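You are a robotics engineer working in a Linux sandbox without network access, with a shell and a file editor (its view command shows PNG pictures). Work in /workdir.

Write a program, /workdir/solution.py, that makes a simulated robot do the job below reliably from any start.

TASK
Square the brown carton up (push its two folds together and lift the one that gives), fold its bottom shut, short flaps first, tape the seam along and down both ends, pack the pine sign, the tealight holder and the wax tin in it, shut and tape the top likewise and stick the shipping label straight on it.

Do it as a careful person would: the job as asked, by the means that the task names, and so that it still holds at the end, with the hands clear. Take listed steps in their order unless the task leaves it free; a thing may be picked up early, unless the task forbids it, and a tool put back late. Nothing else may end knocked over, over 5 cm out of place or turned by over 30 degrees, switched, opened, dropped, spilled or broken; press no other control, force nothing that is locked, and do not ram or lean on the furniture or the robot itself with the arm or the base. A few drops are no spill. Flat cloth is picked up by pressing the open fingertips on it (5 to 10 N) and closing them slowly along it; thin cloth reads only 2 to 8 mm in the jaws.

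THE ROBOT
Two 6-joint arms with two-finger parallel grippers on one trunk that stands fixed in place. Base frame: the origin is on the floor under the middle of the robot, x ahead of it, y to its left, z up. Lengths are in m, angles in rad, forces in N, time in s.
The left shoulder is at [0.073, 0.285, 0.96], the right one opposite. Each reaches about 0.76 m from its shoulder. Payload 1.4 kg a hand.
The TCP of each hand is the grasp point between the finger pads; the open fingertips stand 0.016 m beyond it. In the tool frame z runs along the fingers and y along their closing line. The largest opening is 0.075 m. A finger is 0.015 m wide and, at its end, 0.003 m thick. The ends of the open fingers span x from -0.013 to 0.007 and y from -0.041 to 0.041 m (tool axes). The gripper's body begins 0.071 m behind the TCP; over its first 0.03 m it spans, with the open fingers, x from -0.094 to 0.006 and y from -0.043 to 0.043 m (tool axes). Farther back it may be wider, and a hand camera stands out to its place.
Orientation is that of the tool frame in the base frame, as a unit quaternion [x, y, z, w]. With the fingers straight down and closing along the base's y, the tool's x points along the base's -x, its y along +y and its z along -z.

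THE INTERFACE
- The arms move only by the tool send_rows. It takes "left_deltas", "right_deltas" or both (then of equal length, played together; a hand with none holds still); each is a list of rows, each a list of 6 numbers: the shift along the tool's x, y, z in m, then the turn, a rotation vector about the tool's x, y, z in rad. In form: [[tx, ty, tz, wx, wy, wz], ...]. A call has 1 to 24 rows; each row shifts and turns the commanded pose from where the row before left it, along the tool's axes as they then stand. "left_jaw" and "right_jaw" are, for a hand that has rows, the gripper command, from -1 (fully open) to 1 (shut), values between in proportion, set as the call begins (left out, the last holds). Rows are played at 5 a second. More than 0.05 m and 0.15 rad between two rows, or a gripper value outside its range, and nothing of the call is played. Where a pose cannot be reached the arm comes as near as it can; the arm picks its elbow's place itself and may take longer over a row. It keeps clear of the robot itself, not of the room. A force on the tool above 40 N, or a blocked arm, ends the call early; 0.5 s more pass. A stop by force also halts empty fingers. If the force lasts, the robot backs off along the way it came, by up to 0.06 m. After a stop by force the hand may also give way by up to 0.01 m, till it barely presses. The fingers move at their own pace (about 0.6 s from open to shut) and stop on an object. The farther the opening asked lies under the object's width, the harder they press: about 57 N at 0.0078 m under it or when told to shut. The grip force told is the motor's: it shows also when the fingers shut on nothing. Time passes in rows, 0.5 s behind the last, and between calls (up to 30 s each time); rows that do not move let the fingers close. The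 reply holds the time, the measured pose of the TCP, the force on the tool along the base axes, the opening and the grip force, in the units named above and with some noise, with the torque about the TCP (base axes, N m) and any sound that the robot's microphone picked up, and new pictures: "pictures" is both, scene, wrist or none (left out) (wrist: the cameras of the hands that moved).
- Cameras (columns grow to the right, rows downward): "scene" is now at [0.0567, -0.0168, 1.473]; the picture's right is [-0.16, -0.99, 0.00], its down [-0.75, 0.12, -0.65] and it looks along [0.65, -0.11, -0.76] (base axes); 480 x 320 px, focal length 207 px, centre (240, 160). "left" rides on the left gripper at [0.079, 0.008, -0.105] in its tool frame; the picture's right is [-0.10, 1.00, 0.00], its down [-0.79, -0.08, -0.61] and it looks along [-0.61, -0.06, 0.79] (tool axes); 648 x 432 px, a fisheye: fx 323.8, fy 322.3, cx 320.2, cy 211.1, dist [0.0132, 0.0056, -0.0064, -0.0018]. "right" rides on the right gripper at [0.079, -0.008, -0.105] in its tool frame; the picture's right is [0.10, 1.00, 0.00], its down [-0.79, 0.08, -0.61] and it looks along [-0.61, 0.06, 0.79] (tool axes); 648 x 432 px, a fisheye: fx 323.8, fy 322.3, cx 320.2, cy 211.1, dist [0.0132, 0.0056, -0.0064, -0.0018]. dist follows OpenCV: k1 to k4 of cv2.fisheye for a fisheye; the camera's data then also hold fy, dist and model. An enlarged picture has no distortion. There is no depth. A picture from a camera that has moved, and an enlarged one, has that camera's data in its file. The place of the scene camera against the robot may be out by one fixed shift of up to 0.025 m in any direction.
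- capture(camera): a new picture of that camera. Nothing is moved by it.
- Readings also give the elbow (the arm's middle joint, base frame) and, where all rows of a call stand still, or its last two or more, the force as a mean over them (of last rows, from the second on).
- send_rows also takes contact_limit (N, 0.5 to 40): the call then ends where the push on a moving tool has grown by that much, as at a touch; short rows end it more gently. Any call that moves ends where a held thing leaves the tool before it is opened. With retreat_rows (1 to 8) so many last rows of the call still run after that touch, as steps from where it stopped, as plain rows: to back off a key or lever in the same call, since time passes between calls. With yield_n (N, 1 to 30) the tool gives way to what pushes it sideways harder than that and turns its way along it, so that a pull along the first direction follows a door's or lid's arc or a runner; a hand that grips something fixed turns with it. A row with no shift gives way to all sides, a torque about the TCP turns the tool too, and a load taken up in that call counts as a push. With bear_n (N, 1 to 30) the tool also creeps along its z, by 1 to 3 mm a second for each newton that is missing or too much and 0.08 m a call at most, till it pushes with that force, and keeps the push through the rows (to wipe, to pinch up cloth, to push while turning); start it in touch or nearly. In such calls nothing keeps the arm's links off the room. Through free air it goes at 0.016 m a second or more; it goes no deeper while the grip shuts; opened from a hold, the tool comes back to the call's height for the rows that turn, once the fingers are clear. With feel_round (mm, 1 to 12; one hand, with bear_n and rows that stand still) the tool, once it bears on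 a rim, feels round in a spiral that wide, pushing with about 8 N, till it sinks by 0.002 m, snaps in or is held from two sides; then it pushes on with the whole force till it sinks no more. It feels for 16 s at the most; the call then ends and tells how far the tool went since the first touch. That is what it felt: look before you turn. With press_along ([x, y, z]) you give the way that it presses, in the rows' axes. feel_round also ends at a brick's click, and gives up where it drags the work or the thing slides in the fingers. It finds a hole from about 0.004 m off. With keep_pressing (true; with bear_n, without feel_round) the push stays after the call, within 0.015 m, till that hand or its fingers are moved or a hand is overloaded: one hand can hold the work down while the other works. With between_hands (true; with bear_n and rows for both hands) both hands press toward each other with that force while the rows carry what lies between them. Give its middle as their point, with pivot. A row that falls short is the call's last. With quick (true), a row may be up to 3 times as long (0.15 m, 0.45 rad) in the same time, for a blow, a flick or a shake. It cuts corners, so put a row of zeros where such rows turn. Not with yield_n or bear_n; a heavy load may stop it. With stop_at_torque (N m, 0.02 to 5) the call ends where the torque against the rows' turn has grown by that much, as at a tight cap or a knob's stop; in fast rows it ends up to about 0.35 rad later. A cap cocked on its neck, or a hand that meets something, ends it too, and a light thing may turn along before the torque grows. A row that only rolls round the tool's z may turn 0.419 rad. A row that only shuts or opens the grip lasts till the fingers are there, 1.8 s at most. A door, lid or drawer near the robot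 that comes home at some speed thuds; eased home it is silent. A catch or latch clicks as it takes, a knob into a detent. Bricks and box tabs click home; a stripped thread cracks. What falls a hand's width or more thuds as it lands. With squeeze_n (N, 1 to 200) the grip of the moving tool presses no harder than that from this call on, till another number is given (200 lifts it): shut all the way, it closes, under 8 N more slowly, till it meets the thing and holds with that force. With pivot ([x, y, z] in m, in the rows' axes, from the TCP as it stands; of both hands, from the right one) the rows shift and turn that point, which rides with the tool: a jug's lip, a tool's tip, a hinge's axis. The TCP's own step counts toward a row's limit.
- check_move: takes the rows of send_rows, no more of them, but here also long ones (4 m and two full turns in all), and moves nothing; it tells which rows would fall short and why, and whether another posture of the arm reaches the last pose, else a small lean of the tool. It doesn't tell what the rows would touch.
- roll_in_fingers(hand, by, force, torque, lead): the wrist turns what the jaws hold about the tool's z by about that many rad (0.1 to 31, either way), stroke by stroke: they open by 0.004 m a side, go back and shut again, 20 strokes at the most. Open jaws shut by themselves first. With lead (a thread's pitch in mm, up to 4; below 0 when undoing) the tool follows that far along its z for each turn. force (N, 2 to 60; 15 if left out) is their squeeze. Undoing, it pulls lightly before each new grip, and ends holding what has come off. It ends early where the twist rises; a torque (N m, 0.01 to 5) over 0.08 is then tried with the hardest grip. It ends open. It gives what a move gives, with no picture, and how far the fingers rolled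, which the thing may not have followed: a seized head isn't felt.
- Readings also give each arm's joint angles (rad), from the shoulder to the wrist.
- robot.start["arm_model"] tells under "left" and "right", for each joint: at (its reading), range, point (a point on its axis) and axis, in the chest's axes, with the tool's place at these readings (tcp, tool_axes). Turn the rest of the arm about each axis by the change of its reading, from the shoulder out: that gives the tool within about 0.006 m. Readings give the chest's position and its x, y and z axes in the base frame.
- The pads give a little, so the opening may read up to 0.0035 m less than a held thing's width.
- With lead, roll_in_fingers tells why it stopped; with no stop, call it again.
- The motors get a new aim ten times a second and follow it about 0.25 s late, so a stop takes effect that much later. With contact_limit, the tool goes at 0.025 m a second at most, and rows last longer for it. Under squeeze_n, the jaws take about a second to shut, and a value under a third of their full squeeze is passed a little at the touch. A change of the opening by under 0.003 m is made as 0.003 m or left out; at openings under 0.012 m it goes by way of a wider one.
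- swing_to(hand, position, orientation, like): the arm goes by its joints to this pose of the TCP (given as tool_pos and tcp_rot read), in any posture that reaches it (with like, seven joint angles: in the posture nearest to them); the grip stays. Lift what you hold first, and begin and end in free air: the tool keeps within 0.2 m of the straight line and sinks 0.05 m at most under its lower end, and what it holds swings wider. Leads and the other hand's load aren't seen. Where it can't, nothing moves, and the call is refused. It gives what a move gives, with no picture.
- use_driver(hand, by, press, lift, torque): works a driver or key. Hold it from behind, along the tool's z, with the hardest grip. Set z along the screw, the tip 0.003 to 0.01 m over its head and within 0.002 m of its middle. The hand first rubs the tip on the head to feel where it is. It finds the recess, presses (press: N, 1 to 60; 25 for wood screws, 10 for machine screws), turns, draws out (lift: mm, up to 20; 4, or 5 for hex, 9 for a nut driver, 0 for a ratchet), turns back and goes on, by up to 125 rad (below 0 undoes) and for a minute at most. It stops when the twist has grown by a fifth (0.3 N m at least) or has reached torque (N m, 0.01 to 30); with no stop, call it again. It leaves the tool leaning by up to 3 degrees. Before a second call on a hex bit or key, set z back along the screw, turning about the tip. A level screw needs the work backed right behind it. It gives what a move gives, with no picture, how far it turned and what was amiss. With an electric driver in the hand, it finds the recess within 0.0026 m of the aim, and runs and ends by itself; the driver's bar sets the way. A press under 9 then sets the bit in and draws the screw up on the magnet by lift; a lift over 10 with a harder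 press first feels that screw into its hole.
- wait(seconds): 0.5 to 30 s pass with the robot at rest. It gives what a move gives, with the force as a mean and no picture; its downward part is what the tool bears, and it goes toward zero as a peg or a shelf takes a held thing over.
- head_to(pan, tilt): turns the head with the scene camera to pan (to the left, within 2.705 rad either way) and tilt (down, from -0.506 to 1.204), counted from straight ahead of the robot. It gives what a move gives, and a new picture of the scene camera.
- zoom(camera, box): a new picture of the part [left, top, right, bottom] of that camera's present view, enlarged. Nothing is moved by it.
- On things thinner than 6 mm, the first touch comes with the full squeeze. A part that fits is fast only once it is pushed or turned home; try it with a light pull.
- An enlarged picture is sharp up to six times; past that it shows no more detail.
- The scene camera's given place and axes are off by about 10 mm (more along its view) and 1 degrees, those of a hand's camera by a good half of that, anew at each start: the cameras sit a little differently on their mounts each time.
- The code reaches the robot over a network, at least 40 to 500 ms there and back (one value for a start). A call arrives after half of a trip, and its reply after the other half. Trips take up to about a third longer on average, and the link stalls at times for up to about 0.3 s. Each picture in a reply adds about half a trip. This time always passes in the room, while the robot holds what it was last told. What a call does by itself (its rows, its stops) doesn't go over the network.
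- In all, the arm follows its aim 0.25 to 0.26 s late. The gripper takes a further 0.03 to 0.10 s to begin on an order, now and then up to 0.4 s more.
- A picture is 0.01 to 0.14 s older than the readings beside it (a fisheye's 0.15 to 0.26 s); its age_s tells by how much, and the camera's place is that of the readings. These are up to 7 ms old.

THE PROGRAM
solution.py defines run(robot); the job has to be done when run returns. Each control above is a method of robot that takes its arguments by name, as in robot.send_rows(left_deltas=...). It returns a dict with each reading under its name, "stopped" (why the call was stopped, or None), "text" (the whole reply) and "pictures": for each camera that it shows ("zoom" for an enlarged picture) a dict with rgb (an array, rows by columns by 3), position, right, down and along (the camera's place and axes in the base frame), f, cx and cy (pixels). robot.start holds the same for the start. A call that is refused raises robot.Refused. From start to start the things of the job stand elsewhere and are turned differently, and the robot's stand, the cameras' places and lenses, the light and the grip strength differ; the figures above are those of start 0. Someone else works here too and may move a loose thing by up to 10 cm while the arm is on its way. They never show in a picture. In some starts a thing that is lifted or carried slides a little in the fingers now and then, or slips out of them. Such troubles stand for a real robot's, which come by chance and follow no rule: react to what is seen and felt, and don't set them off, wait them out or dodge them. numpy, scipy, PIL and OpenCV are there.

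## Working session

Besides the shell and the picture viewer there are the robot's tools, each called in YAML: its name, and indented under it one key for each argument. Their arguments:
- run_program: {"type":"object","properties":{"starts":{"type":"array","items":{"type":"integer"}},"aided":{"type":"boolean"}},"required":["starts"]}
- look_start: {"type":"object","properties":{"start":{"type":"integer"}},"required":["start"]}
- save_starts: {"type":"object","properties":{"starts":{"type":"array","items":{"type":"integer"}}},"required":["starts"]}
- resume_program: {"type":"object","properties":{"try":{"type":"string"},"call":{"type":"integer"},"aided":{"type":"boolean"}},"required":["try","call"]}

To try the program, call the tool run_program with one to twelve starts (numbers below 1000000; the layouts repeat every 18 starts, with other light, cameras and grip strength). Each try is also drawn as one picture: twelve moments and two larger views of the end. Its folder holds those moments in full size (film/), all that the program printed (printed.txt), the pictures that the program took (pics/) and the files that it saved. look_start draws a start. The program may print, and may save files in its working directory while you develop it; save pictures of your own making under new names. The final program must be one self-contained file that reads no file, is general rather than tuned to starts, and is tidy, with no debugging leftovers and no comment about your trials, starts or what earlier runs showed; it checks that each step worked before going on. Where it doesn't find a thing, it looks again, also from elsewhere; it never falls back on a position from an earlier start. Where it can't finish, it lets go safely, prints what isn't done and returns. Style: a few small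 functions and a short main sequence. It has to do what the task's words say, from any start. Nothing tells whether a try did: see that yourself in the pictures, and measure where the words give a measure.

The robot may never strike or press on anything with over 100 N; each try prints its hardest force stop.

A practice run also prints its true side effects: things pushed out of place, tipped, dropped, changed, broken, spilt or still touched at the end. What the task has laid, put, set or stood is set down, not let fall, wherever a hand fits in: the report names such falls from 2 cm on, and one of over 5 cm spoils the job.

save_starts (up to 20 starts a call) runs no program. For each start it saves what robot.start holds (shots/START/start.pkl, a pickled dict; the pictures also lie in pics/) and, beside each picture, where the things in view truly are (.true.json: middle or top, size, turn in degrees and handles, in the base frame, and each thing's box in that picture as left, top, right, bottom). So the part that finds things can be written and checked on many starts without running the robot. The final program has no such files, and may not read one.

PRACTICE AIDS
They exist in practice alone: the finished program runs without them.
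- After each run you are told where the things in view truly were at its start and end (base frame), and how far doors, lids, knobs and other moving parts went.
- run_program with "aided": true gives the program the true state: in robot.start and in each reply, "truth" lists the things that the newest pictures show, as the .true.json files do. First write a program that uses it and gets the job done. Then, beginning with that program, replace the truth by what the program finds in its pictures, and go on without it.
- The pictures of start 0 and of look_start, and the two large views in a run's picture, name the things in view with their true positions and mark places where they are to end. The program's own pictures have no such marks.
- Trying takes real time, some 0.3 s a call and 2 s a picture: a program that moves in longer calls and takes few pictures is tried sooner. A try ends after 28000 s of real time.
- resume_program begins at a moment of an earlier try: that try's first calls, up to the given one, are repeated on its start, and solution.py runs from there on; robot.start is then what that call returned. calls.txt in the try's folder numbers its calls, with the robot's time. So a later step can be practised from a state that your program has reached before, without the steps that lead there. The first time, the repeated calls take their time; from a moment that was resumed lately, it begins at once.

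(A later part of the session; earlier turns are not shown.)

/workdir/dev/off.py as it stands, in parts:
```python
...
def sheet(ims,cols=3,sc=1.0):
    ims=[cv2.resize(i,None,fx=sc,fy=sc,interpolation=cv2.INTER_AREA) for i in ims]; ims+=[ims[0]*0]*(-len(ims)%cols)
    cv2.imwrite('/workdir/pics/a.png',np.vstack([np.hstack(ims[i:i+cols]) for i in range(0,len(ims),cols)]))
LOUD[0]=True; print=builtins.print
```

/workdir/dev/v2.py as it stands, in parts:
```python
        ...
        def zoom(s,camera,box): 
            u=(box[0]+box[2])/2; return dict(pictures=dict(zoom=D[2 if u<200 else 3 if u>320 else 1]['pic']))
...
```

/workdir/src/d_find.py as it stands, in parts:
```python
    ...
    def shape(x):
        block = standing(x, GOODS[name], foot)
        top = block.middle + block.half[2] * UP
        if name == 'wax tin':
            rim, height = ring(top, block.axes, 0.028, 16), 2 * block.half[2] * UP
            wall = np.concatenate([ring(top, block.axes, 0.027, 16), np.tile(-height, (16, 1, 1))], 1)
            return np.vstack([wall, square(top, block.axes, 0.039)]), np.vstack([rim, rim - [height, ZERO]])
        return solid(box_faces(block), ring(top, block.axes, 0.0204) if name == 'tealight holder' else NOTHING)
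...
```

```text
start 1010: the program ran to its end; ended at 1287 s after 648 calls; force stops 0; side effects: none; picture: runs/212_start1010/film.png
truly, at the start (base frame, m): brown carton middle [0.426, -0.121, 0.742], turned -82.0 degrees; pine sign middle [0.388, -0.5, 0.764], turned 94.0 degrees; brown carton inside top [0.382, -0.127, 0.818], turned -82.0 degrees; tealight holder middle [0.507, -0.446, 0.775], turned 88.0 degrees; wax tin middle [0.509, -0.544, 0.769], turned 92.0 degrees; shipping label middle [0.559, 0.344, 0.83], turned -91.0 degrees; brown carton left bottom flap middle [0.338, -0.103, 0.748], turned to 0.0 degrees (shut 90.0, open 0.0); brown carton front bottom flap middle [0.338, -0.133, 0.742], turned to 0.0 degrees (shut 90.0, open 0.0); brown carton left wall middle [0.422, -0.091, 0.748], turned to 2.0 degrees (shut 90.0, open 0.0); brown carton left top flap middle [0.506, -0.079, 0.748], turned to 0.0 degrees (shut 90.0, open 0.0); brown carton front top flap middle [0.514, -0.108, 0.742], turned to 0.0 degrees (shut 90.0, open 0.0); red work board middle [0.458, -0.498, 0.747], turned 92.0 degrees; brown carton back bottom flap middle [0.359, -0.282, 0.751], turned to 0.0 degrees (shut 90.0, open 0.0); brown carton right bottom flap middle [0.367, -0.311, 0.744], turned to -0.0 degrees (shut 90.0, open 0.0); brown carton back wall middle [0.447, -0.269, 0.751], turned to 178.0 degrees (shut 90.0, open 0.0); red tape gun middle [0.485, 0.205, 0.784], turned -1.0 degrees
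truly, at the end (base frame, m): brown carton middle [0.459, -0.036, 0.792], turned -99.0 degrees; pine sign middle [0.413, -0.028, 0.757], turned -103.0 degrees; brown carton inside top [0.384, -0.024, 0.748], turned -99.0 degrees; tealight holder middle [0.345, -0.015, 0.764], turned -102.0 degrees; wax tin middle [0.412, -0.025, 0.78], turned 105.0 degrees; shipping label middle [0.352, -0.022, 0.845], turned 170.0 degrees; red work board middle [0.458, -0.498, 0.747], turned 92.0 degrees; black work board middle [0.493, 0.273, 0.747], turned -91.0 degrees; brown carton right wall middle [0.367, -0.127, 0.792], turned to 92.1 degrees (shut 90.0, open 0.0); label feeder middle [0.585, 0.344, 0.792], turned -91.0 degrees
truly, parts that move: brown carton left bottom flap turns from 90 (shut) to 0 (open) degrees: 0 at the start, -42.8 to 172 on the way, 89.7 at the end; brown carton front bottom flap turns from 90 (shut) to 0 (open) degrees: 0 at the start, -0.2 to 90.5 on the way, 90 at the end; brown carton left wall turns from 90 (shut) to 0 (open) degrees: 2 at the start, 2 to 135 on the way, 92.1 at the end; brown carton left top flap turns from 90 (shut) to 0 (open) degrees: 0 at the start, -69.6 to 172 on the way, 97.7 at the end; brown carton front top flap turns from 90 (shut) to 0 (open) degrees: 0 at the start, -3 to 90.6 on the way, 90.6 at the end; brown carton back bottom flap turns from 90 (shut) to 0 (open) degrees: 0 at the start, -7.1 to 90.4 on the way, 90 at the end; brown carton right bottom flap turns from 90 (shut) to 0 (open) degrees: -0 at the start, -43.2 to 172 on the way, 89.9 at the end; brown carton back wall turns from 90 (shut) to 0 (open) degrees: 178 at the start, 45 to 178 on the way, 87.9 at the end
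The carton is packed, taped and labelled.

start 1011: the program ran to its end; ended at 1228 s after 625 calls; force stops 0; side effects: none; picture: runs/212_start1011/film.png
truly, at the start (base frame, m): pine sign middle [0.528, -0.335, 0.764], turned -68.0 degrees; brown carton inside top [0.348, 0.069, 0.818], turned -96.0 degrees; tealight holder middle [0.433, -0.423, 0.775], turned -74.0 degrees; wax tin middle [0.399, -0.331, 0.769], turned -70.0 degrees; shipping label middle [0.569, 0.494, 0.83], turned -93.0 degrees; brown carton left bottom flap middle [0.311, 0.103, 0.748], turned to 0.0 degrees (shut 90.0, open 0.0); brown carton front bottom flap middle [0.304, 0.073, 0.742], turned to 0.0 degrees (shut 90.0, open 0.0); brown carton back bottom flap middle [0.289, -0.076, 0.751], turned to 0.0 degrees (shut 90.0, open 0.0); brown carton back wall middle [0.378, -0.085, 0.751], turned to 178.0 degrees (shut 90.0, open 0.0); brown carton left wall middle [0.396, 0.095, 0.748], turned to 2.0 degrees (shut 90.0, open 0.0); brown carton back top flap middle [0.466, -0.093, 0.751], turned to 0.0 degrees (shut 90.0, open 0.0); brown carton left top flap middle [0.48, 0.086, 0.748], turned to 0.0 degrees (shut 90.0, open 0.0); brown carton front top flap middle [0.481, 0.056, 0.742], turned to 0.0 degrees (shut 90.0, open 0.0); red work board middle [0.463, -0.359, 0.747], turned -70.0 degrees; red tape gun middle [0.491, 0.358, 0.784], turned -3.0 degrees
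truly, at the end (base frame, m): brown carton middle [0.455, 0.023, 0.792], turned -99.0 degrees; brown carton inside top [0.379, 0.035, 0.748], turned -99.0 degrees; tealight holder middle [0.342, 0.038, 0.764], turned 80.0 degrees; wax tin middle [0.409, 0.03, 0.78], turned 65.0 degrees; shipping label middle [0.344, 0.036, 0.845], turned 172.0 degrees; red work board middle [0.463, -0.359, 0.747], turned -70.0 degrees; black work board middle [0.501, 0.425, 0.747], turned -93.0 degrees; red tape gun middle [0.481, 0.357, 0.784], turned -2.0 degrees; label feeder middle [0.595, 0.493, 0.792], turned -93.0 degrees; brown carton left wall middle [0.395, 0.14, 0.792], turned to 89.8 degrees (shut 90.0, open 0.0)
truly, parts that move: brown carton left bottom flap turns from 90 (shut) to 0 (open) degrees: 0 at the start, -45 to 172 on the way, 89.7 at the end; brown carton front bottom flap turns from 90 (shut) to 0 (open) degrees: 0 at the start, 0 to 90.8 on the way, 90 at the end; brown carton back bottom flap turns from 90 (shut) to 0 (open) degrees: 0 at the start, -9.5 to 90.8 on the way, 90 at the end; brown carton back wall turns from 90 (shut) to 0 (open) degrees: 178 at the start, 45 to 178 on the way, 90.2 at the end; brown carton left wall turns from 90 (shut) to 0 (open) degrees: 2 at the start, 2 to 135 on the way, 89.8 at the end; brown carton back top flap turns from 90 (shut) to 0 (open) degrees: 0 at the start, 0 to 90.7 on the way, 90.4 at the end; brown carton left top flap turns from 90 (shut) to 0 (open) degrees: 0 at the start, -69.1 to 168.3 on the way, 94.7 at the end; brown carton front top flap turns from 90 (shut) to 0 (open) degrees: 0 at the start, -2.4 to 90.7 on the way, 90.6 at the end
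The carton is packed, taped and labelled.
```

```bash
cd /workdir; ls runs/212_start1001 runs/212_start1001/film; ls runs/212_start1001/pics | wc -l; ls runs/212_start1001/pics | tail -8
```

```text
runs/212_start1001:
calls.txt
film
film.png
pics
printed.txt
solution.py

runs/212_start1001/film:
00_0s.png
01_24s.png
02_74s.png
03_116s.png
04_187s.png
05_268s.png
06_423s.png
07_591s.png
08_730s.png
09_856s.png
10_1056s.png
11_1204s.png
436
706_zoom.json
706_zoom.png
714_zoom.json
714_zoom.png
715_zoom.json
715_zoom.png
716_zoom.json
716_zoom.png
```

View /workdir/runs/212_start1001/film.png

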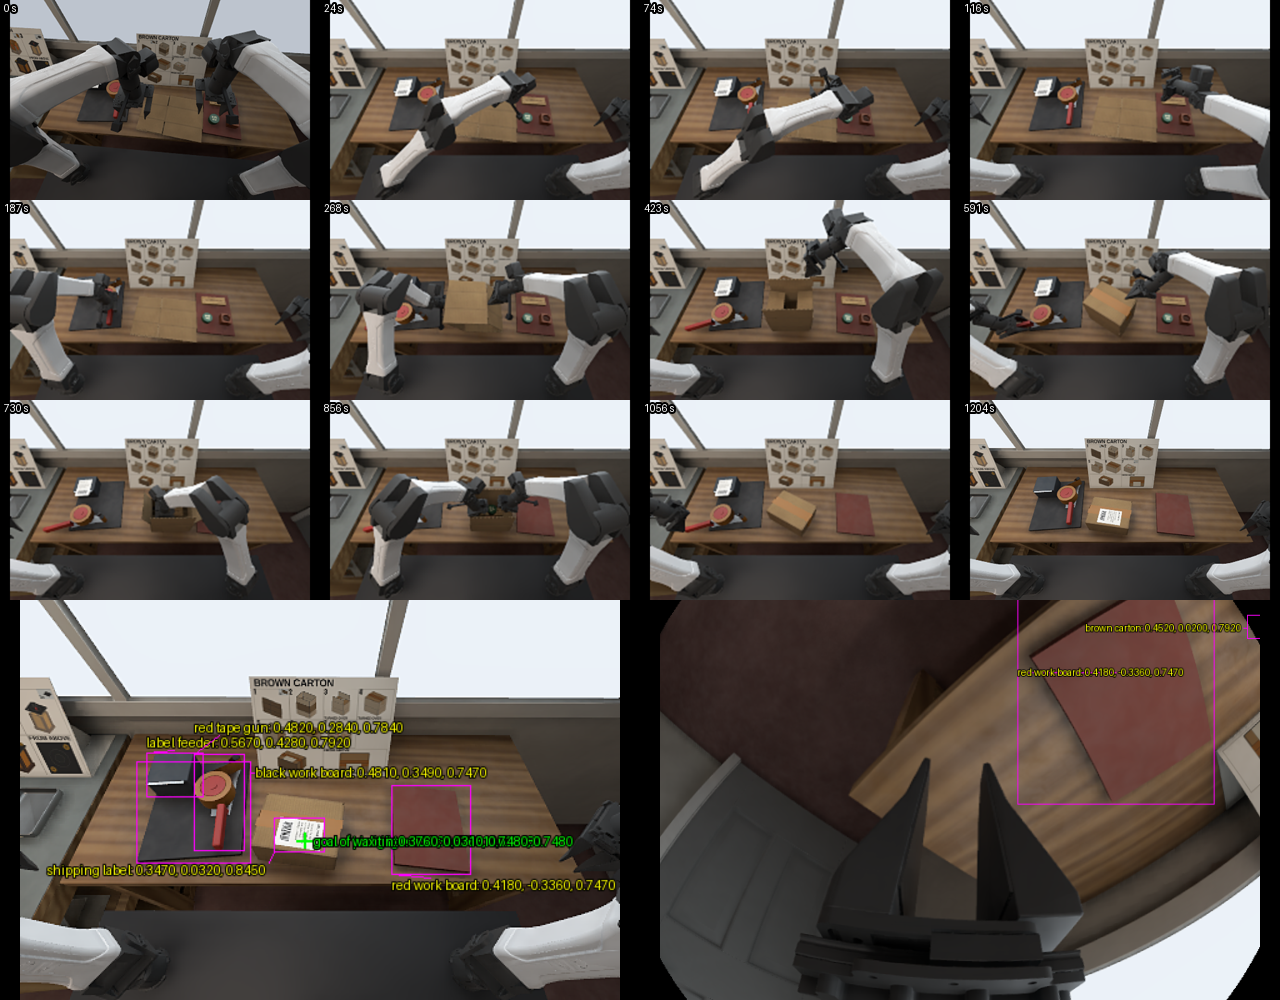

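```bash
cd /workdir && cat src/j_label.py; cat > dev/last.py <<'P'
import sys,glob,cv2,numpy as np
run=sys.argv[1]; back=[int(k) for k in sys.argv[2].split(',')]; cols=int(sys.argv[3]); w=int(sys.argv[4]); ims=[]
for d in sorted(glob.glob('/workdir/runs/%s_start*'%run)):
    if len(sys.argv)>5 and d.split('start')[1] not in sys.argv[5:]: continue
    fs=sorted(glob.glob(d+'/pics/*zoom.png'))
    for k in back:
        i=cv2.imread(fs[-k]); s=w/max(i.shape[1],i.shape[0]*1.5); i=cv2.resize(i,None,fx=s,fy=s,interpolation=cv2.INTER_AREA)
        t=np.zeros((w*2//3+1,w+1,3),np.uint8); t[:i.shape[0],:i.shape[1]]=i
        cv2.putText(t,d.split('start')[1],(4,16),0,0.55,(0,255,255),2); ims.append(t)
ims+=[ims[0]*0]*(-len(ims)%cols)
cv2.imwrite('/workdir/pics/a.png',np.vstack([np.hstack(ims[i:i+cols]) for i in range(0,len(ims),cols)]))
P
python3 dev/last.py 212 1 3 520
```

```text
# ---------------------------------------------------------------- the label

BITE = 0.021


def label_pinch(point, way, pitch):
    """The jaws one above the other at the label's end; way is level and runs along the label."""
    return Pose(point, frame(cos(pitch) * way - sin(pitch) * UP, np.cross(way, UP)))


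def label_place(box, side):
    """On one of the long flaps, beside the seam."""
    return box.top + 0.03 * side * box.across


def laying(box, side, angle, lift=0.0):
    """The left hand, with the label's free end at its place and the label rising from there by angle."""
    end = label_place(box, side) - LABEL[0] / 2 * box.along
    return label_pinch(end + (LABEL[0] - BITE) * (cos(angle) * box.along + sin(angle) * UP) + lift * UP, -box.along, 35)


def laying_side(arms, box):
    """The flap on which the left hand can lay the label, and the room that it has there."""
    def room(side):
        return min(0.015, arms.room(['carton'], 0.012, left=[laying(box, side, *how) for how in ((42, 0.035), (25, 0), (8, 0))]))

    side, = best(room, (-1, 1))
    return side, room(side)


def peel_label(arms, eyes):
    """Pinch the end that hangs over the feeder, and peel the label off backward and up."""
    def pinch(label, ahead=0.0, up=0.0):
        return label_pinch(label.middle + label.axes @ [depth + ahead - LABEL[0] / 2, 0, up], label.axes[:, 0], pitch)

    arms.arm['left'].take()
    pushed_in = (eyes.label().middle - eyes.fed_label.middle) @ eyes.fed_label.axes[:, 0]
    depth = np.clip(0.017 - pushed_in, 0.002, 0.013) if pushed_in < 0.03 else 0.013
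    pitch = np.interp(eyes.label().middle[0], [0.41, 0.48], [48, 36])
    label = approach(arms, eyes.label, lambda label: dict(left=pinch(label).back(0.05)), opening=0.04)
    arms.move(step=0.008, rest=1, left=pinch(label).back(0.025))
    arms.trim('left')
    arms.move(step=0.006, rest=2, left=pinch(label))
    for _ in range(4):
        if norm(arms.lag('left') @ label.axes[:, ::2]) < 0.0035:
            break
        arms.trim('left', 0.7 * label.axes[:, 0], 0.7 * UP)
        arms.move(rest=2, left=pinch(label))
    for opening, ahead, up in ((0.013, 0, 0), (0.0065, 0.002, 0.005), (0, 0.007, 0.013)):
        arms.move(rest=3, opening=opening, left=pinch(label, ahead, up))  # DEV log(arms, 'pinched %s gap %s' % (fmt(1000 * arms.lag('left')), arms.gap('left')))
    if arms.gap('left') > 0.001:
        arms.grip(left=0.03)
        raise Trouble('more than the label is between the fingers')
    arms.move(step=0.008, left=pinch(label, -0.022, 0.04))
    arms.move(step=0.015, left=pinch(label, -0.04, 0.15))
    arms.arm['left'].take([(k * 0.025, -0.025, 0.07, 0.035) for k in (-1, 1)])


def lay_label(arms, eyes, side):
    """Line the hanging label up with the carton, touch down with its free end and lay it down from there."""
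    held = box = approach(arms, eyes.carton_place, lambda box: dict(left=laying(box, side, 42, 0.04)))
    for _ in range(4):
        arms.move(step=0.01, rest=3, left=laying(held, side, 42, 0.025))
        end, yaw = eyes.held_label(*arms.reading('left'))
        off, askew = label_place(box, side) - LABEL[0] / 2 * box.along - end, wrap(box.yaw - 90 - yaw)  # DEV log(arms, 'off %s askew %.1f' % (off, askew))
        if norm(off[:2]) < 0.006 and abs(askew) < 1.5:
            break
        turned = held._replace(yaw=held.yaw + askew)
        held = turned._replace(foot=held.foot + (off + laying(held, side, 90).point - laying(turned, side, 90).point) * [1, 1, 0])
    arms.arm['left'].take()
    arms.move(step=0.006, rest=1, left=laying(held, side, 42, 0.022 + off[2]))
    held = held._replace(foot=held.foot + box.along * (box.along @ (box.foot - held.foot)))
    arms.move(step=0.006, rest=2, left=[laying(held, side, angle) for angle in (30, 18, 8)])


def release_label(arms, box, side):
    """Hold the label down with the right fingers while the left ones let go."""
    def finger(*how):
        return on_seam('right', box, -0.035, 0.03 * side, *how)

    pinch = arms.aim('left')
    arms.travel(right=finger(0, 0.025), opening=0)
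    arms.move(step=0.008, rest=1, right=[finger(), finger(8)])
    arms.grip(left=0.012)
    arms.move(step=0.006, left=[pinch.moved(0.03 * box.along + 0.003 * UP), pinch.moved(0.06 * box.along + 0.03 * UP)])
    arms.move(step=0.012, right=[finger(), finger(0, 0.03)])


def put_label(arms, eyes):
    """Turn the carton so that the label can be laid, and bring the label from its feeder, unless it is in the hand already."""
    if eyes.label_waits():
        if laying_side(arms, eyes.carton())[1] < 0.012:
            slide(arms, eyes, eyes.site, -8)
            arms.park()
        peel_label(arms, eyes)
    eyes.label_side = laying_side(arms, eyes.box)[0]
    lay_label(arms, eyes, eyes.label_side)
    release_label(arms, eyes.box, eyes.label_side)


def rub_label(arms, eyes):
    """Stroke the label on while the left hand holds the carton, and see that it is straight."""
    def finger(along, *how):
        return on_seam('right', box, along, 0.03 * eyes.label_side, *how)

    def holder(*how):
        return on_seam('left', box, 0.085, -0.02 * eyes.label_side, *how)

    box = eyes.carton()
    arms.travel(left=holder(0, 0.03), right=finger(-0.04, 0, 0.03), opening=0)
    arms.move(step=0.008, rest=1, left=[holder(), holder(13)])
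    for opening in (0, 0.048, 0.024):
        arms.move(opening=opening, right=finger(-0.04, 0, 0.02))
        box = eyes.carton()
        arms.reach(right=finger(0.05, 0, 0.014))
        arms.move(step=0.008, rest=1, right=[finger(0.05), finger(0.05, 7)])
        arms.move(step=0.015, rest=1, right=finger(-0.058, 7))
        arms.move(step=0.012, right=[finger(-0.055), finger(-0.05, 0, 0.02)])
    arms.withdraw(*SIDE)
    arms.park()
    expect(abs(eyes.stuck_label(label_place(eyes.carton(), eyes.label_side))) < 8, 'the label is not straight')
```

View /workdir/pics/a.png

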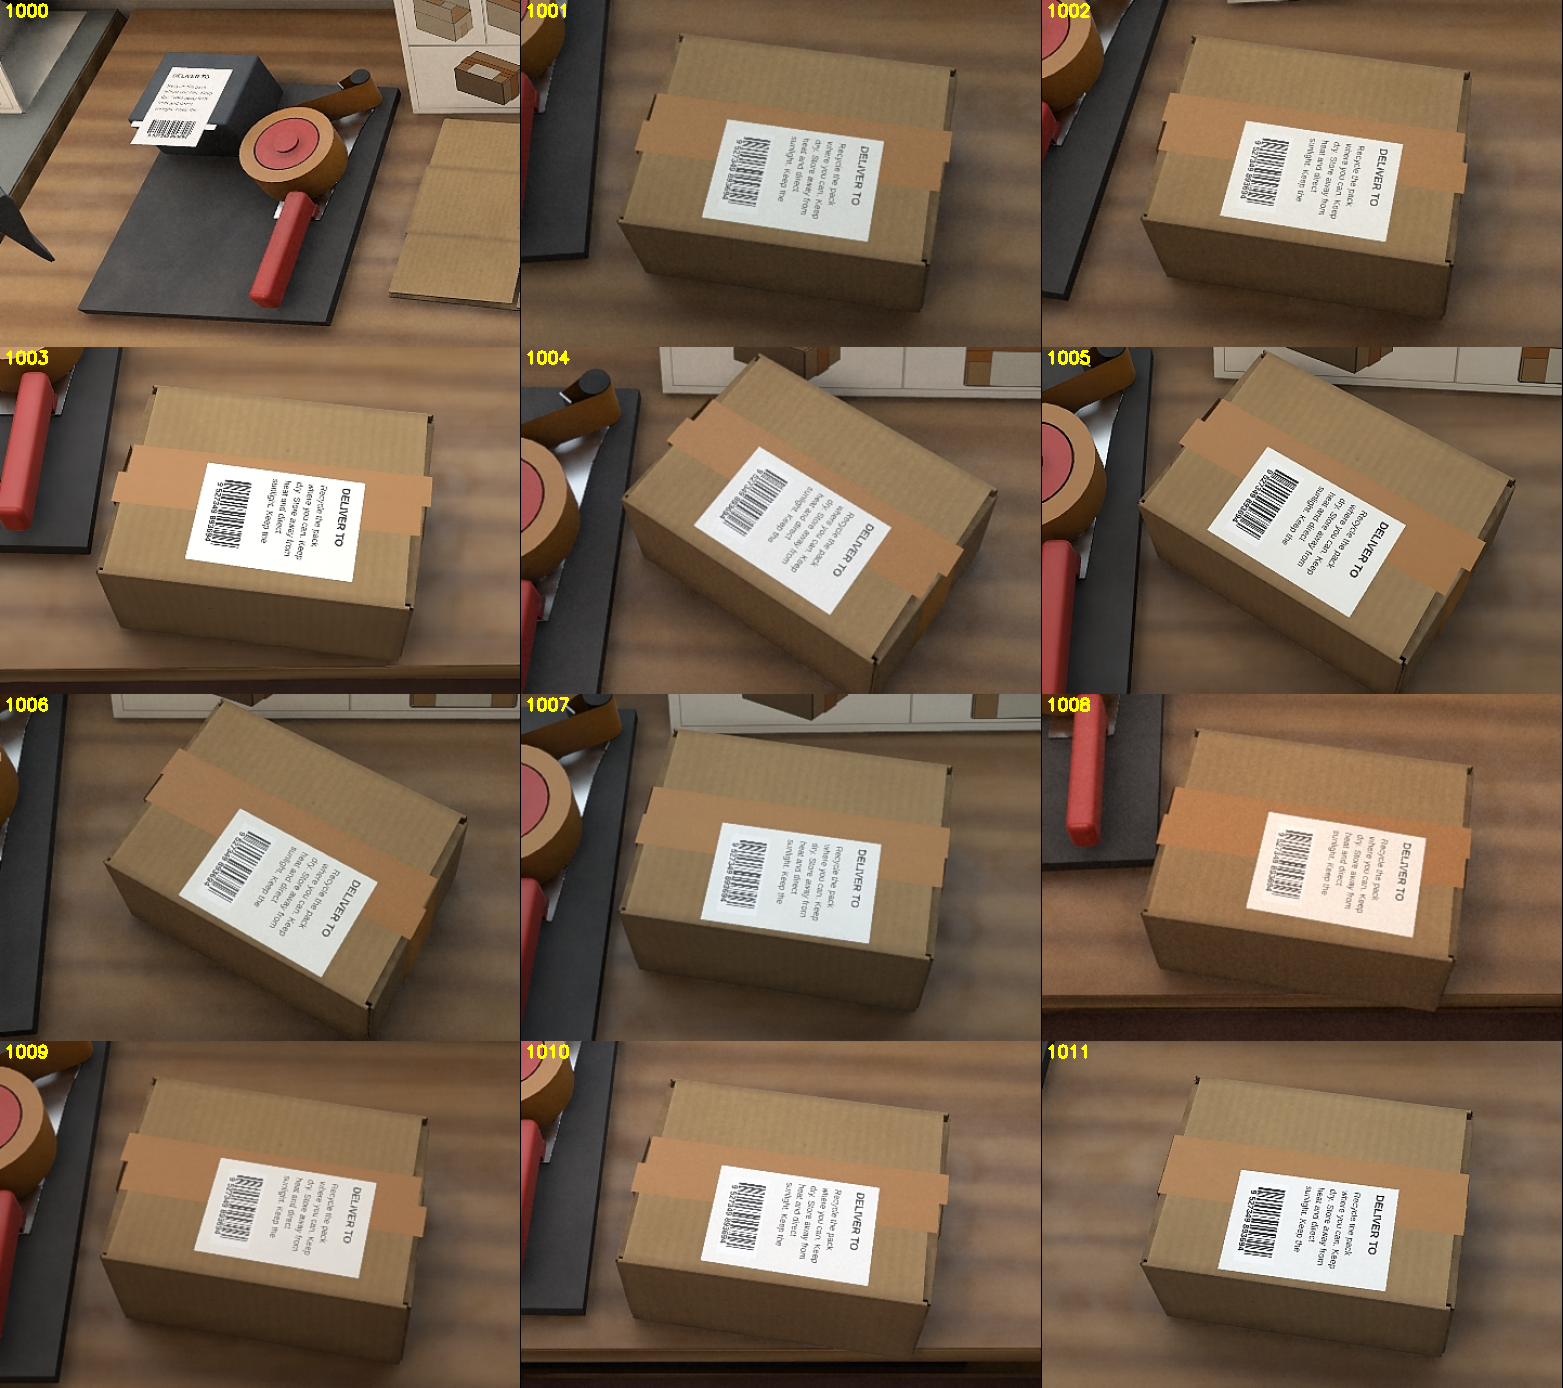

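```bash
cd /workdir && cp solution.py final_212.py && cat src/e_square.py; sed -n 95,150p runs/212_start1000/calls.txt | tr '\n' ';'
```

```text
# ---------------------------------------------------------------- squaring up

# The pushes that open the flat carton: skew, force, and the least and the most that the hands may close in by.
FIRST_PUSHES = ((FLAT, 9, -1, 0.012), (9, 12, -1, 0.012), (11, 17, -1, 0.012), (13, 20, -1, 0.012), (28, 19, 0.004, 0.03), (45, 13, 0.006, 1))


def aimed(box, ahead=0, aside=0, spin=0):
    """Fingers down, then pointed ahead and to the left by so many degrees."""
    return box.axes @ turn(AHEAD, aside) @ turn(LEFT, -ahead) @ down(spin)


def approach(arms, look, poses, **how):
    """Bring hands to their poses before a thing, and follow it if it has been moved meanwhile."""
    thing = look()
    for limit in (0.015, 0.02, 0.025, 0.025):
        arms.travel(**poses(thing), **how)
        thing = look()
        if all(norm(pose.point - arms.aim(hand).point) < limit for hand, pose in poses(thing).items()):
            return thing
    raise Trouble('it does not stay in its place')


def board_gaps(arms, box):
    corners = box.corners() * [1, 1, 0] + (TABLE + 0.007) * UP
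    return [arms.things[name].gap(corners).min() for name in ('black board', 'red board', 'leaflet')]


def fold_room(arms, box):
    """How much room the flat carton has, and the hands on the table beside its folds."""
    folds = box.foot + np.outer([HALF_LENGTH, -0.255], box.along) + 0.007 * UP
    gaps = [2 * (arms.things[name].gap(folds).min() - need) for name, need in (('black board', 0.03), ('red board', 0.052))]
    hands = {hand: [Pose(fold + out * box.along - 0.012 * box.across, aimed(box, 0, lean))]
             for hand, fold, out, lean in zip(SIDE, folds, (0.013, -0.023), (-22, 43))}
    return min(0.015, *gaps, *board_gaps(arms, box), arms.room(['carton'], **hands) + 0.01)


def lay_out(arms, eyes):
    """Drag the flat carton to the nearest place where both folds are free and in easy reach."""
    def hands(box, height=0.0, force=0.0):
        axes = {hand: aimed(box, np.interp(box.foot[0], [0.33, 0.45], [3, 18]), -15 * SIDE[hand]) for hand in SIDE}
        return {hand: Pose(box.foot + ahead * box.across + s * box.along + (0.008 + height) * UP, axes[hand], -force * UP)
                for hand, s in (('left', 0.05), ('right', -0.2))}

    def at(x, y):
        return box._replace(foot=on_table([x, y]), yaw=0)

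    box = eyes.box
    goal = at(*best(lambda *place: fold_room(arms, at(*place)) - 0.02 * norm(at(*place).foot - eyes.site),
                    eyes.site[0] + np.arange(-0.01, 0.05, 0.01), np.arange(-0.1, 0.2, 0.004)))
    ahead = max(0, 0.335 - min(box.foot[0], goal.foot[0]))
    for _ in range(4):
        if abs(box.foot[0] - goal.foot[0]) < 0.03 and abs(box.yaw) < 9 and fold_room(arms, box) > fold_room(arms, goal) - 0.008:
            return
        box = approach(arms, eyes.carton_place, lambda box: hands(box, 0.035), opening=0)
        arms.move(step=0.012, rest=1, **in_step(hands(box), hands(box, 0, 8), hands(goal, 0, 8)))
        for _ in range(2):
            for hand in SIDE:
                arms.trim(hand, AHEAD, LEFT)
            arms.move(rest=1, **hands(goal, 0, 8))
        arms.move(step=0.015, **in_step(hands(goal, 0, 2), hands(goal, 0.05)))
        box = eyes.carton(foot=goal.foot, yaw=0)


def push_folds(arms, eyes, slant):
    """Push the two folds together and lift the one that gives, till the carton leans the other way.
    Lying flat, it opens only when pushed just between its layers: one right finger rests on the table,
    and the hand's slant sets the edge of the other at that height."""
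    def hands(box, skew, force=0.0, lean=22, out=0.0, height=0.0, press=0.0):
        box = box._replace(foot=box.foot - 0.012 * box.across)
        fixed, gives = box.foot + HALF_LENGTH * box.along + CARD * UP, box.fold(skew)
        way, ahead = unit(gives - fixed), np.interp(skew, [20, 70], [0, 12])
        return dict(left=Pose(fixed + out * box.along + (level['left'] + height) * UP, aimed(box, ahead, -lean),
                              force * way * [1, 1, 0.3] - press * UP, TIP - 0.003 * LEFT),
                    right=Pose(gives - out * box.along + (level['right'] + height) * UP, aimed(box, ahead, slant),
                               -force * way - press * UP, TIP + 0.0065 * LEFT))

    def push(*stages, step=0.006, rest=2):
        arms.move(step=step, rest=rest, **in_step(*(hands(box, *stage) for stage in stages)))
        return arms.span()

    def release(skew, lean):
        arms.move(step=0.012, **in_step(*(hands(box, a, 0, lean) for a in np.linspace(skew, start, 5)), hands(box, start, 0, lean, 0.025, 0.05)))

    flat = eyes.box.skew < 15
    start, slant, level = (FLAT, slant, dict(left=0, right=0)) if flat else (eyes.box.skew, 10, dict(left=0, right=-0.02))
    box = approach(arms, eyes.carton_place, lambda box: hands(box, start, 0, 22, 0.013, 0.03), opening=dict(left=0, right=0.007))
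    push((start, 0, 22, 0.013, -0.007), rest=1)
    level = {hand: min(0.005, level[hand] - 0.007 - arms.lag(hand)[2] * (flat or hand == 'left')) for hand in SIDE}  # DEV print('level', [round(-7 - 1000 * arms.lag(h)[2]) for h in SIDE], arms.gap('right'))
    span = push((start, 0, 22, 0.013, 0, 2.5 * flat), (start, 0, 22, -0.003, 0, 2.5 * flat), (start, 5, 22, -0.003, 0, 2.5 * flat))
    for skew, force, least, most in FIRST_PUSHES if flat else ((start, 8, -1, 1), (max(45, start), 11, -1, 1)):
        span, before = push((skew, force)), span  # DEV log(arms, 'span %d %d %.1f %.1f %s %s' % (skew, force, 1000 * span, 1000 * (before - span), fmt(1000 * arms.lag('left')), fmt(1000 * arms.lag('right'))))
        if not least < before - span < most:
            push((skew, 6))
            return release(skew, 22)
    box = eyes.carton(skew=45)
    level['left'] += 0.006
    push((60, 8), (74, 6, 26), rest=0)
    box = box._replace(foot=box.foot + min(0, leaning_place(arms, box) - box.foot[1]) * box.along)
    push((76, 6, 27), step=0.01)
    box = eyes.carton(foot=box.foot + arms.lag('right') * [0, -1, 0], skew=76)
    if box.skew < 50:
        return arms.withdraw(*SIDE, by=0.06)
    level['left'] = arms.where('left')[2] - TABLE - CARD
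    push((80, 5, 29), (90, 4, 35), (100, 4, 42), (110, 4, 50), (124, 4, 55), rest=15)
    start = 60
    release(124, 45)
    eyes.foresee(skew=75)


def at_fold(hand, box, style, out=0.0, height=0.0, force=0.0):
    """The shut fingers at the lying carton's lower fold; style: how far they point ahead and inward."""
    outward, axes = SIDE[hand] * box.along, aimed(box, style[0], -SIDE[hand] * style[1])
    return Pose(box.foot + (HALF_LENGTH + CARD + out) * outward + (0.006 + height) * UP, axes, -force * outward)


def room_at_fold(arms, hand, box):
    return min(0.02, arms.room(['carton'], **{hand: [at_fold(hand, box, (10, 48), out, 0.015 + out / 2) for out in (0, 0.04, 0.08)]}))


def leaning_place(arms, box):
    """How far to the side the carton is leant over: where both hands have room beside it."""
    def merit(y):
        return sum(room_at_fold(arms, hand, box._replace(foot=on_table([box.foot[0], y]))) for hand in SIDE) - 0.02 * y

    return max(np.arange(-0.09, 0.06, 0.01), key=merit)


def press_over(arms, eyes):
    """Lean the carton over as far as its folds go, from where it springs back to square.
    The right fingers sit astride the upper fold and bear down on it, so that the carton does not slide."""
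    def astride(box, skew, force=0.0, rest=90):
        slant, moment = np.interp(skew, [60, 139], [40, 20]), 0.55 * np.clip((skew - rest) / 48, 0, 1)
        push = (moment / 0.15 + force * cos(skew)) / sin(skew) * box.along - force * UP
        point = box.fold(skew) + (0.04 * sin(skew + slant) - CARD) / sin(skew) * box.along + CARD * UP
        return Pose(point, aimed(box, 8, slant), push if force else ZERO, TIP + 0.02 * LEFT)

    def stop(box, *how):
        return at_fold('left', box, (10, 48), *how)

    box = approach(arms, eyes.carton_place, lambda box: dict(left=stop(box, 0.02, 0.02), right=astride(box, box.skew).back(0.055)), opening=dict(left=0, right=0.04))
    arms.move(step=0.007, rest=1, left=stop(box, 0.002), right=astride(box, box.skew).back(-0.002))
    arms.move(step=0.007, **in_step(*(dict(left=stop(box, 0, 0, 1), right=astride(box, skew, 6, box.skew)) for skew in np.linspace(box.skew, 105, 4))))
    arms.move(step=0.015, left=[stop(box, 0.05, 0.02), stop(box, 0.11, 0.05)])
    arms.move(step=0.007, rest=10, right=[astride(box, skew, 6, box.skew) for skew in (115, 127, 139)])
    arms.move(step=0.01, right=[astride(box, skew, 5) for skew in (125, 112, 104)] + [astride(box, 96), astride(box, 92).back(0.07)])
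    eyes.foresee(skew=90)


def square_up(arms, eyes):
    for slant in (38, 33, 43, 38, 28, 48, 35, 41, 38):
        skew = eyes.carton().skew
        if abs(skew - 90) < 8:
            return
        if skew < 15:
            lay_out(arms, eyes)
        if skew < 55:
            push_folds(arms, eyes, slant)
        else:
            press_over(arms, eyes)
    raise Trouble('the carton is not square')


95 174.3 s wait;96 174.3 s capture;97 179.8 s send_rows;98 181.0 s send_rows;99 182.4 s head_to;100 182.6 s zoom;101 182.9 s zoom;102 183.3 s zoom;103 184.8 s zoom;104 185.3 s zoom;105 185.6 s zoom;106 185.8 s zoom;107 186.0 s zoom;108 186.2 s zoom;109 188.9 s send_rows;110 189.0 s zoom;111 191.2 s send_rows;112 193.0 s send_rows;113 194.2 s send_rows;114 198.6 s send_rows;115 201.4 s send_rows;116 202.6 s send_rows;117 203.8 s send_rows;118 205.0 s send_rows;119 205.8 s send_rows;120 207.6 s send_rows;121 209.0 s send_rows;122 213.0 s send_rows;123 213.0 s zoom;124 213.2 s zoom;125 214.1 s zoom;126 219.5 s send_rows;127 219.6 s zoom;128 221.9 s send_rows;129 223.9 s send_rows;130 225.3 s send_rows;131 226.9 s send_rows;132 228.5 s send_rows;133 230.1 s send_rows;134 230.9 s swing_to;135 231.7 s swing_to;136 236.1 s send_rows;137 237.1 s head_to;138 237.4 s zoom;139 237.7 s zoom;140 238.1 s zoom;141 239.3 s zoom;142 239.5 s zoom;143 240.3 s zoom;144 245.5 s send_rows;145 245.5 s zoom;146 248.1 s send_rows;147 250.2 s send_rows;148 251.6 s send_rows;149 253.2 s send_rows;150 254.8 s send_rows;
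```

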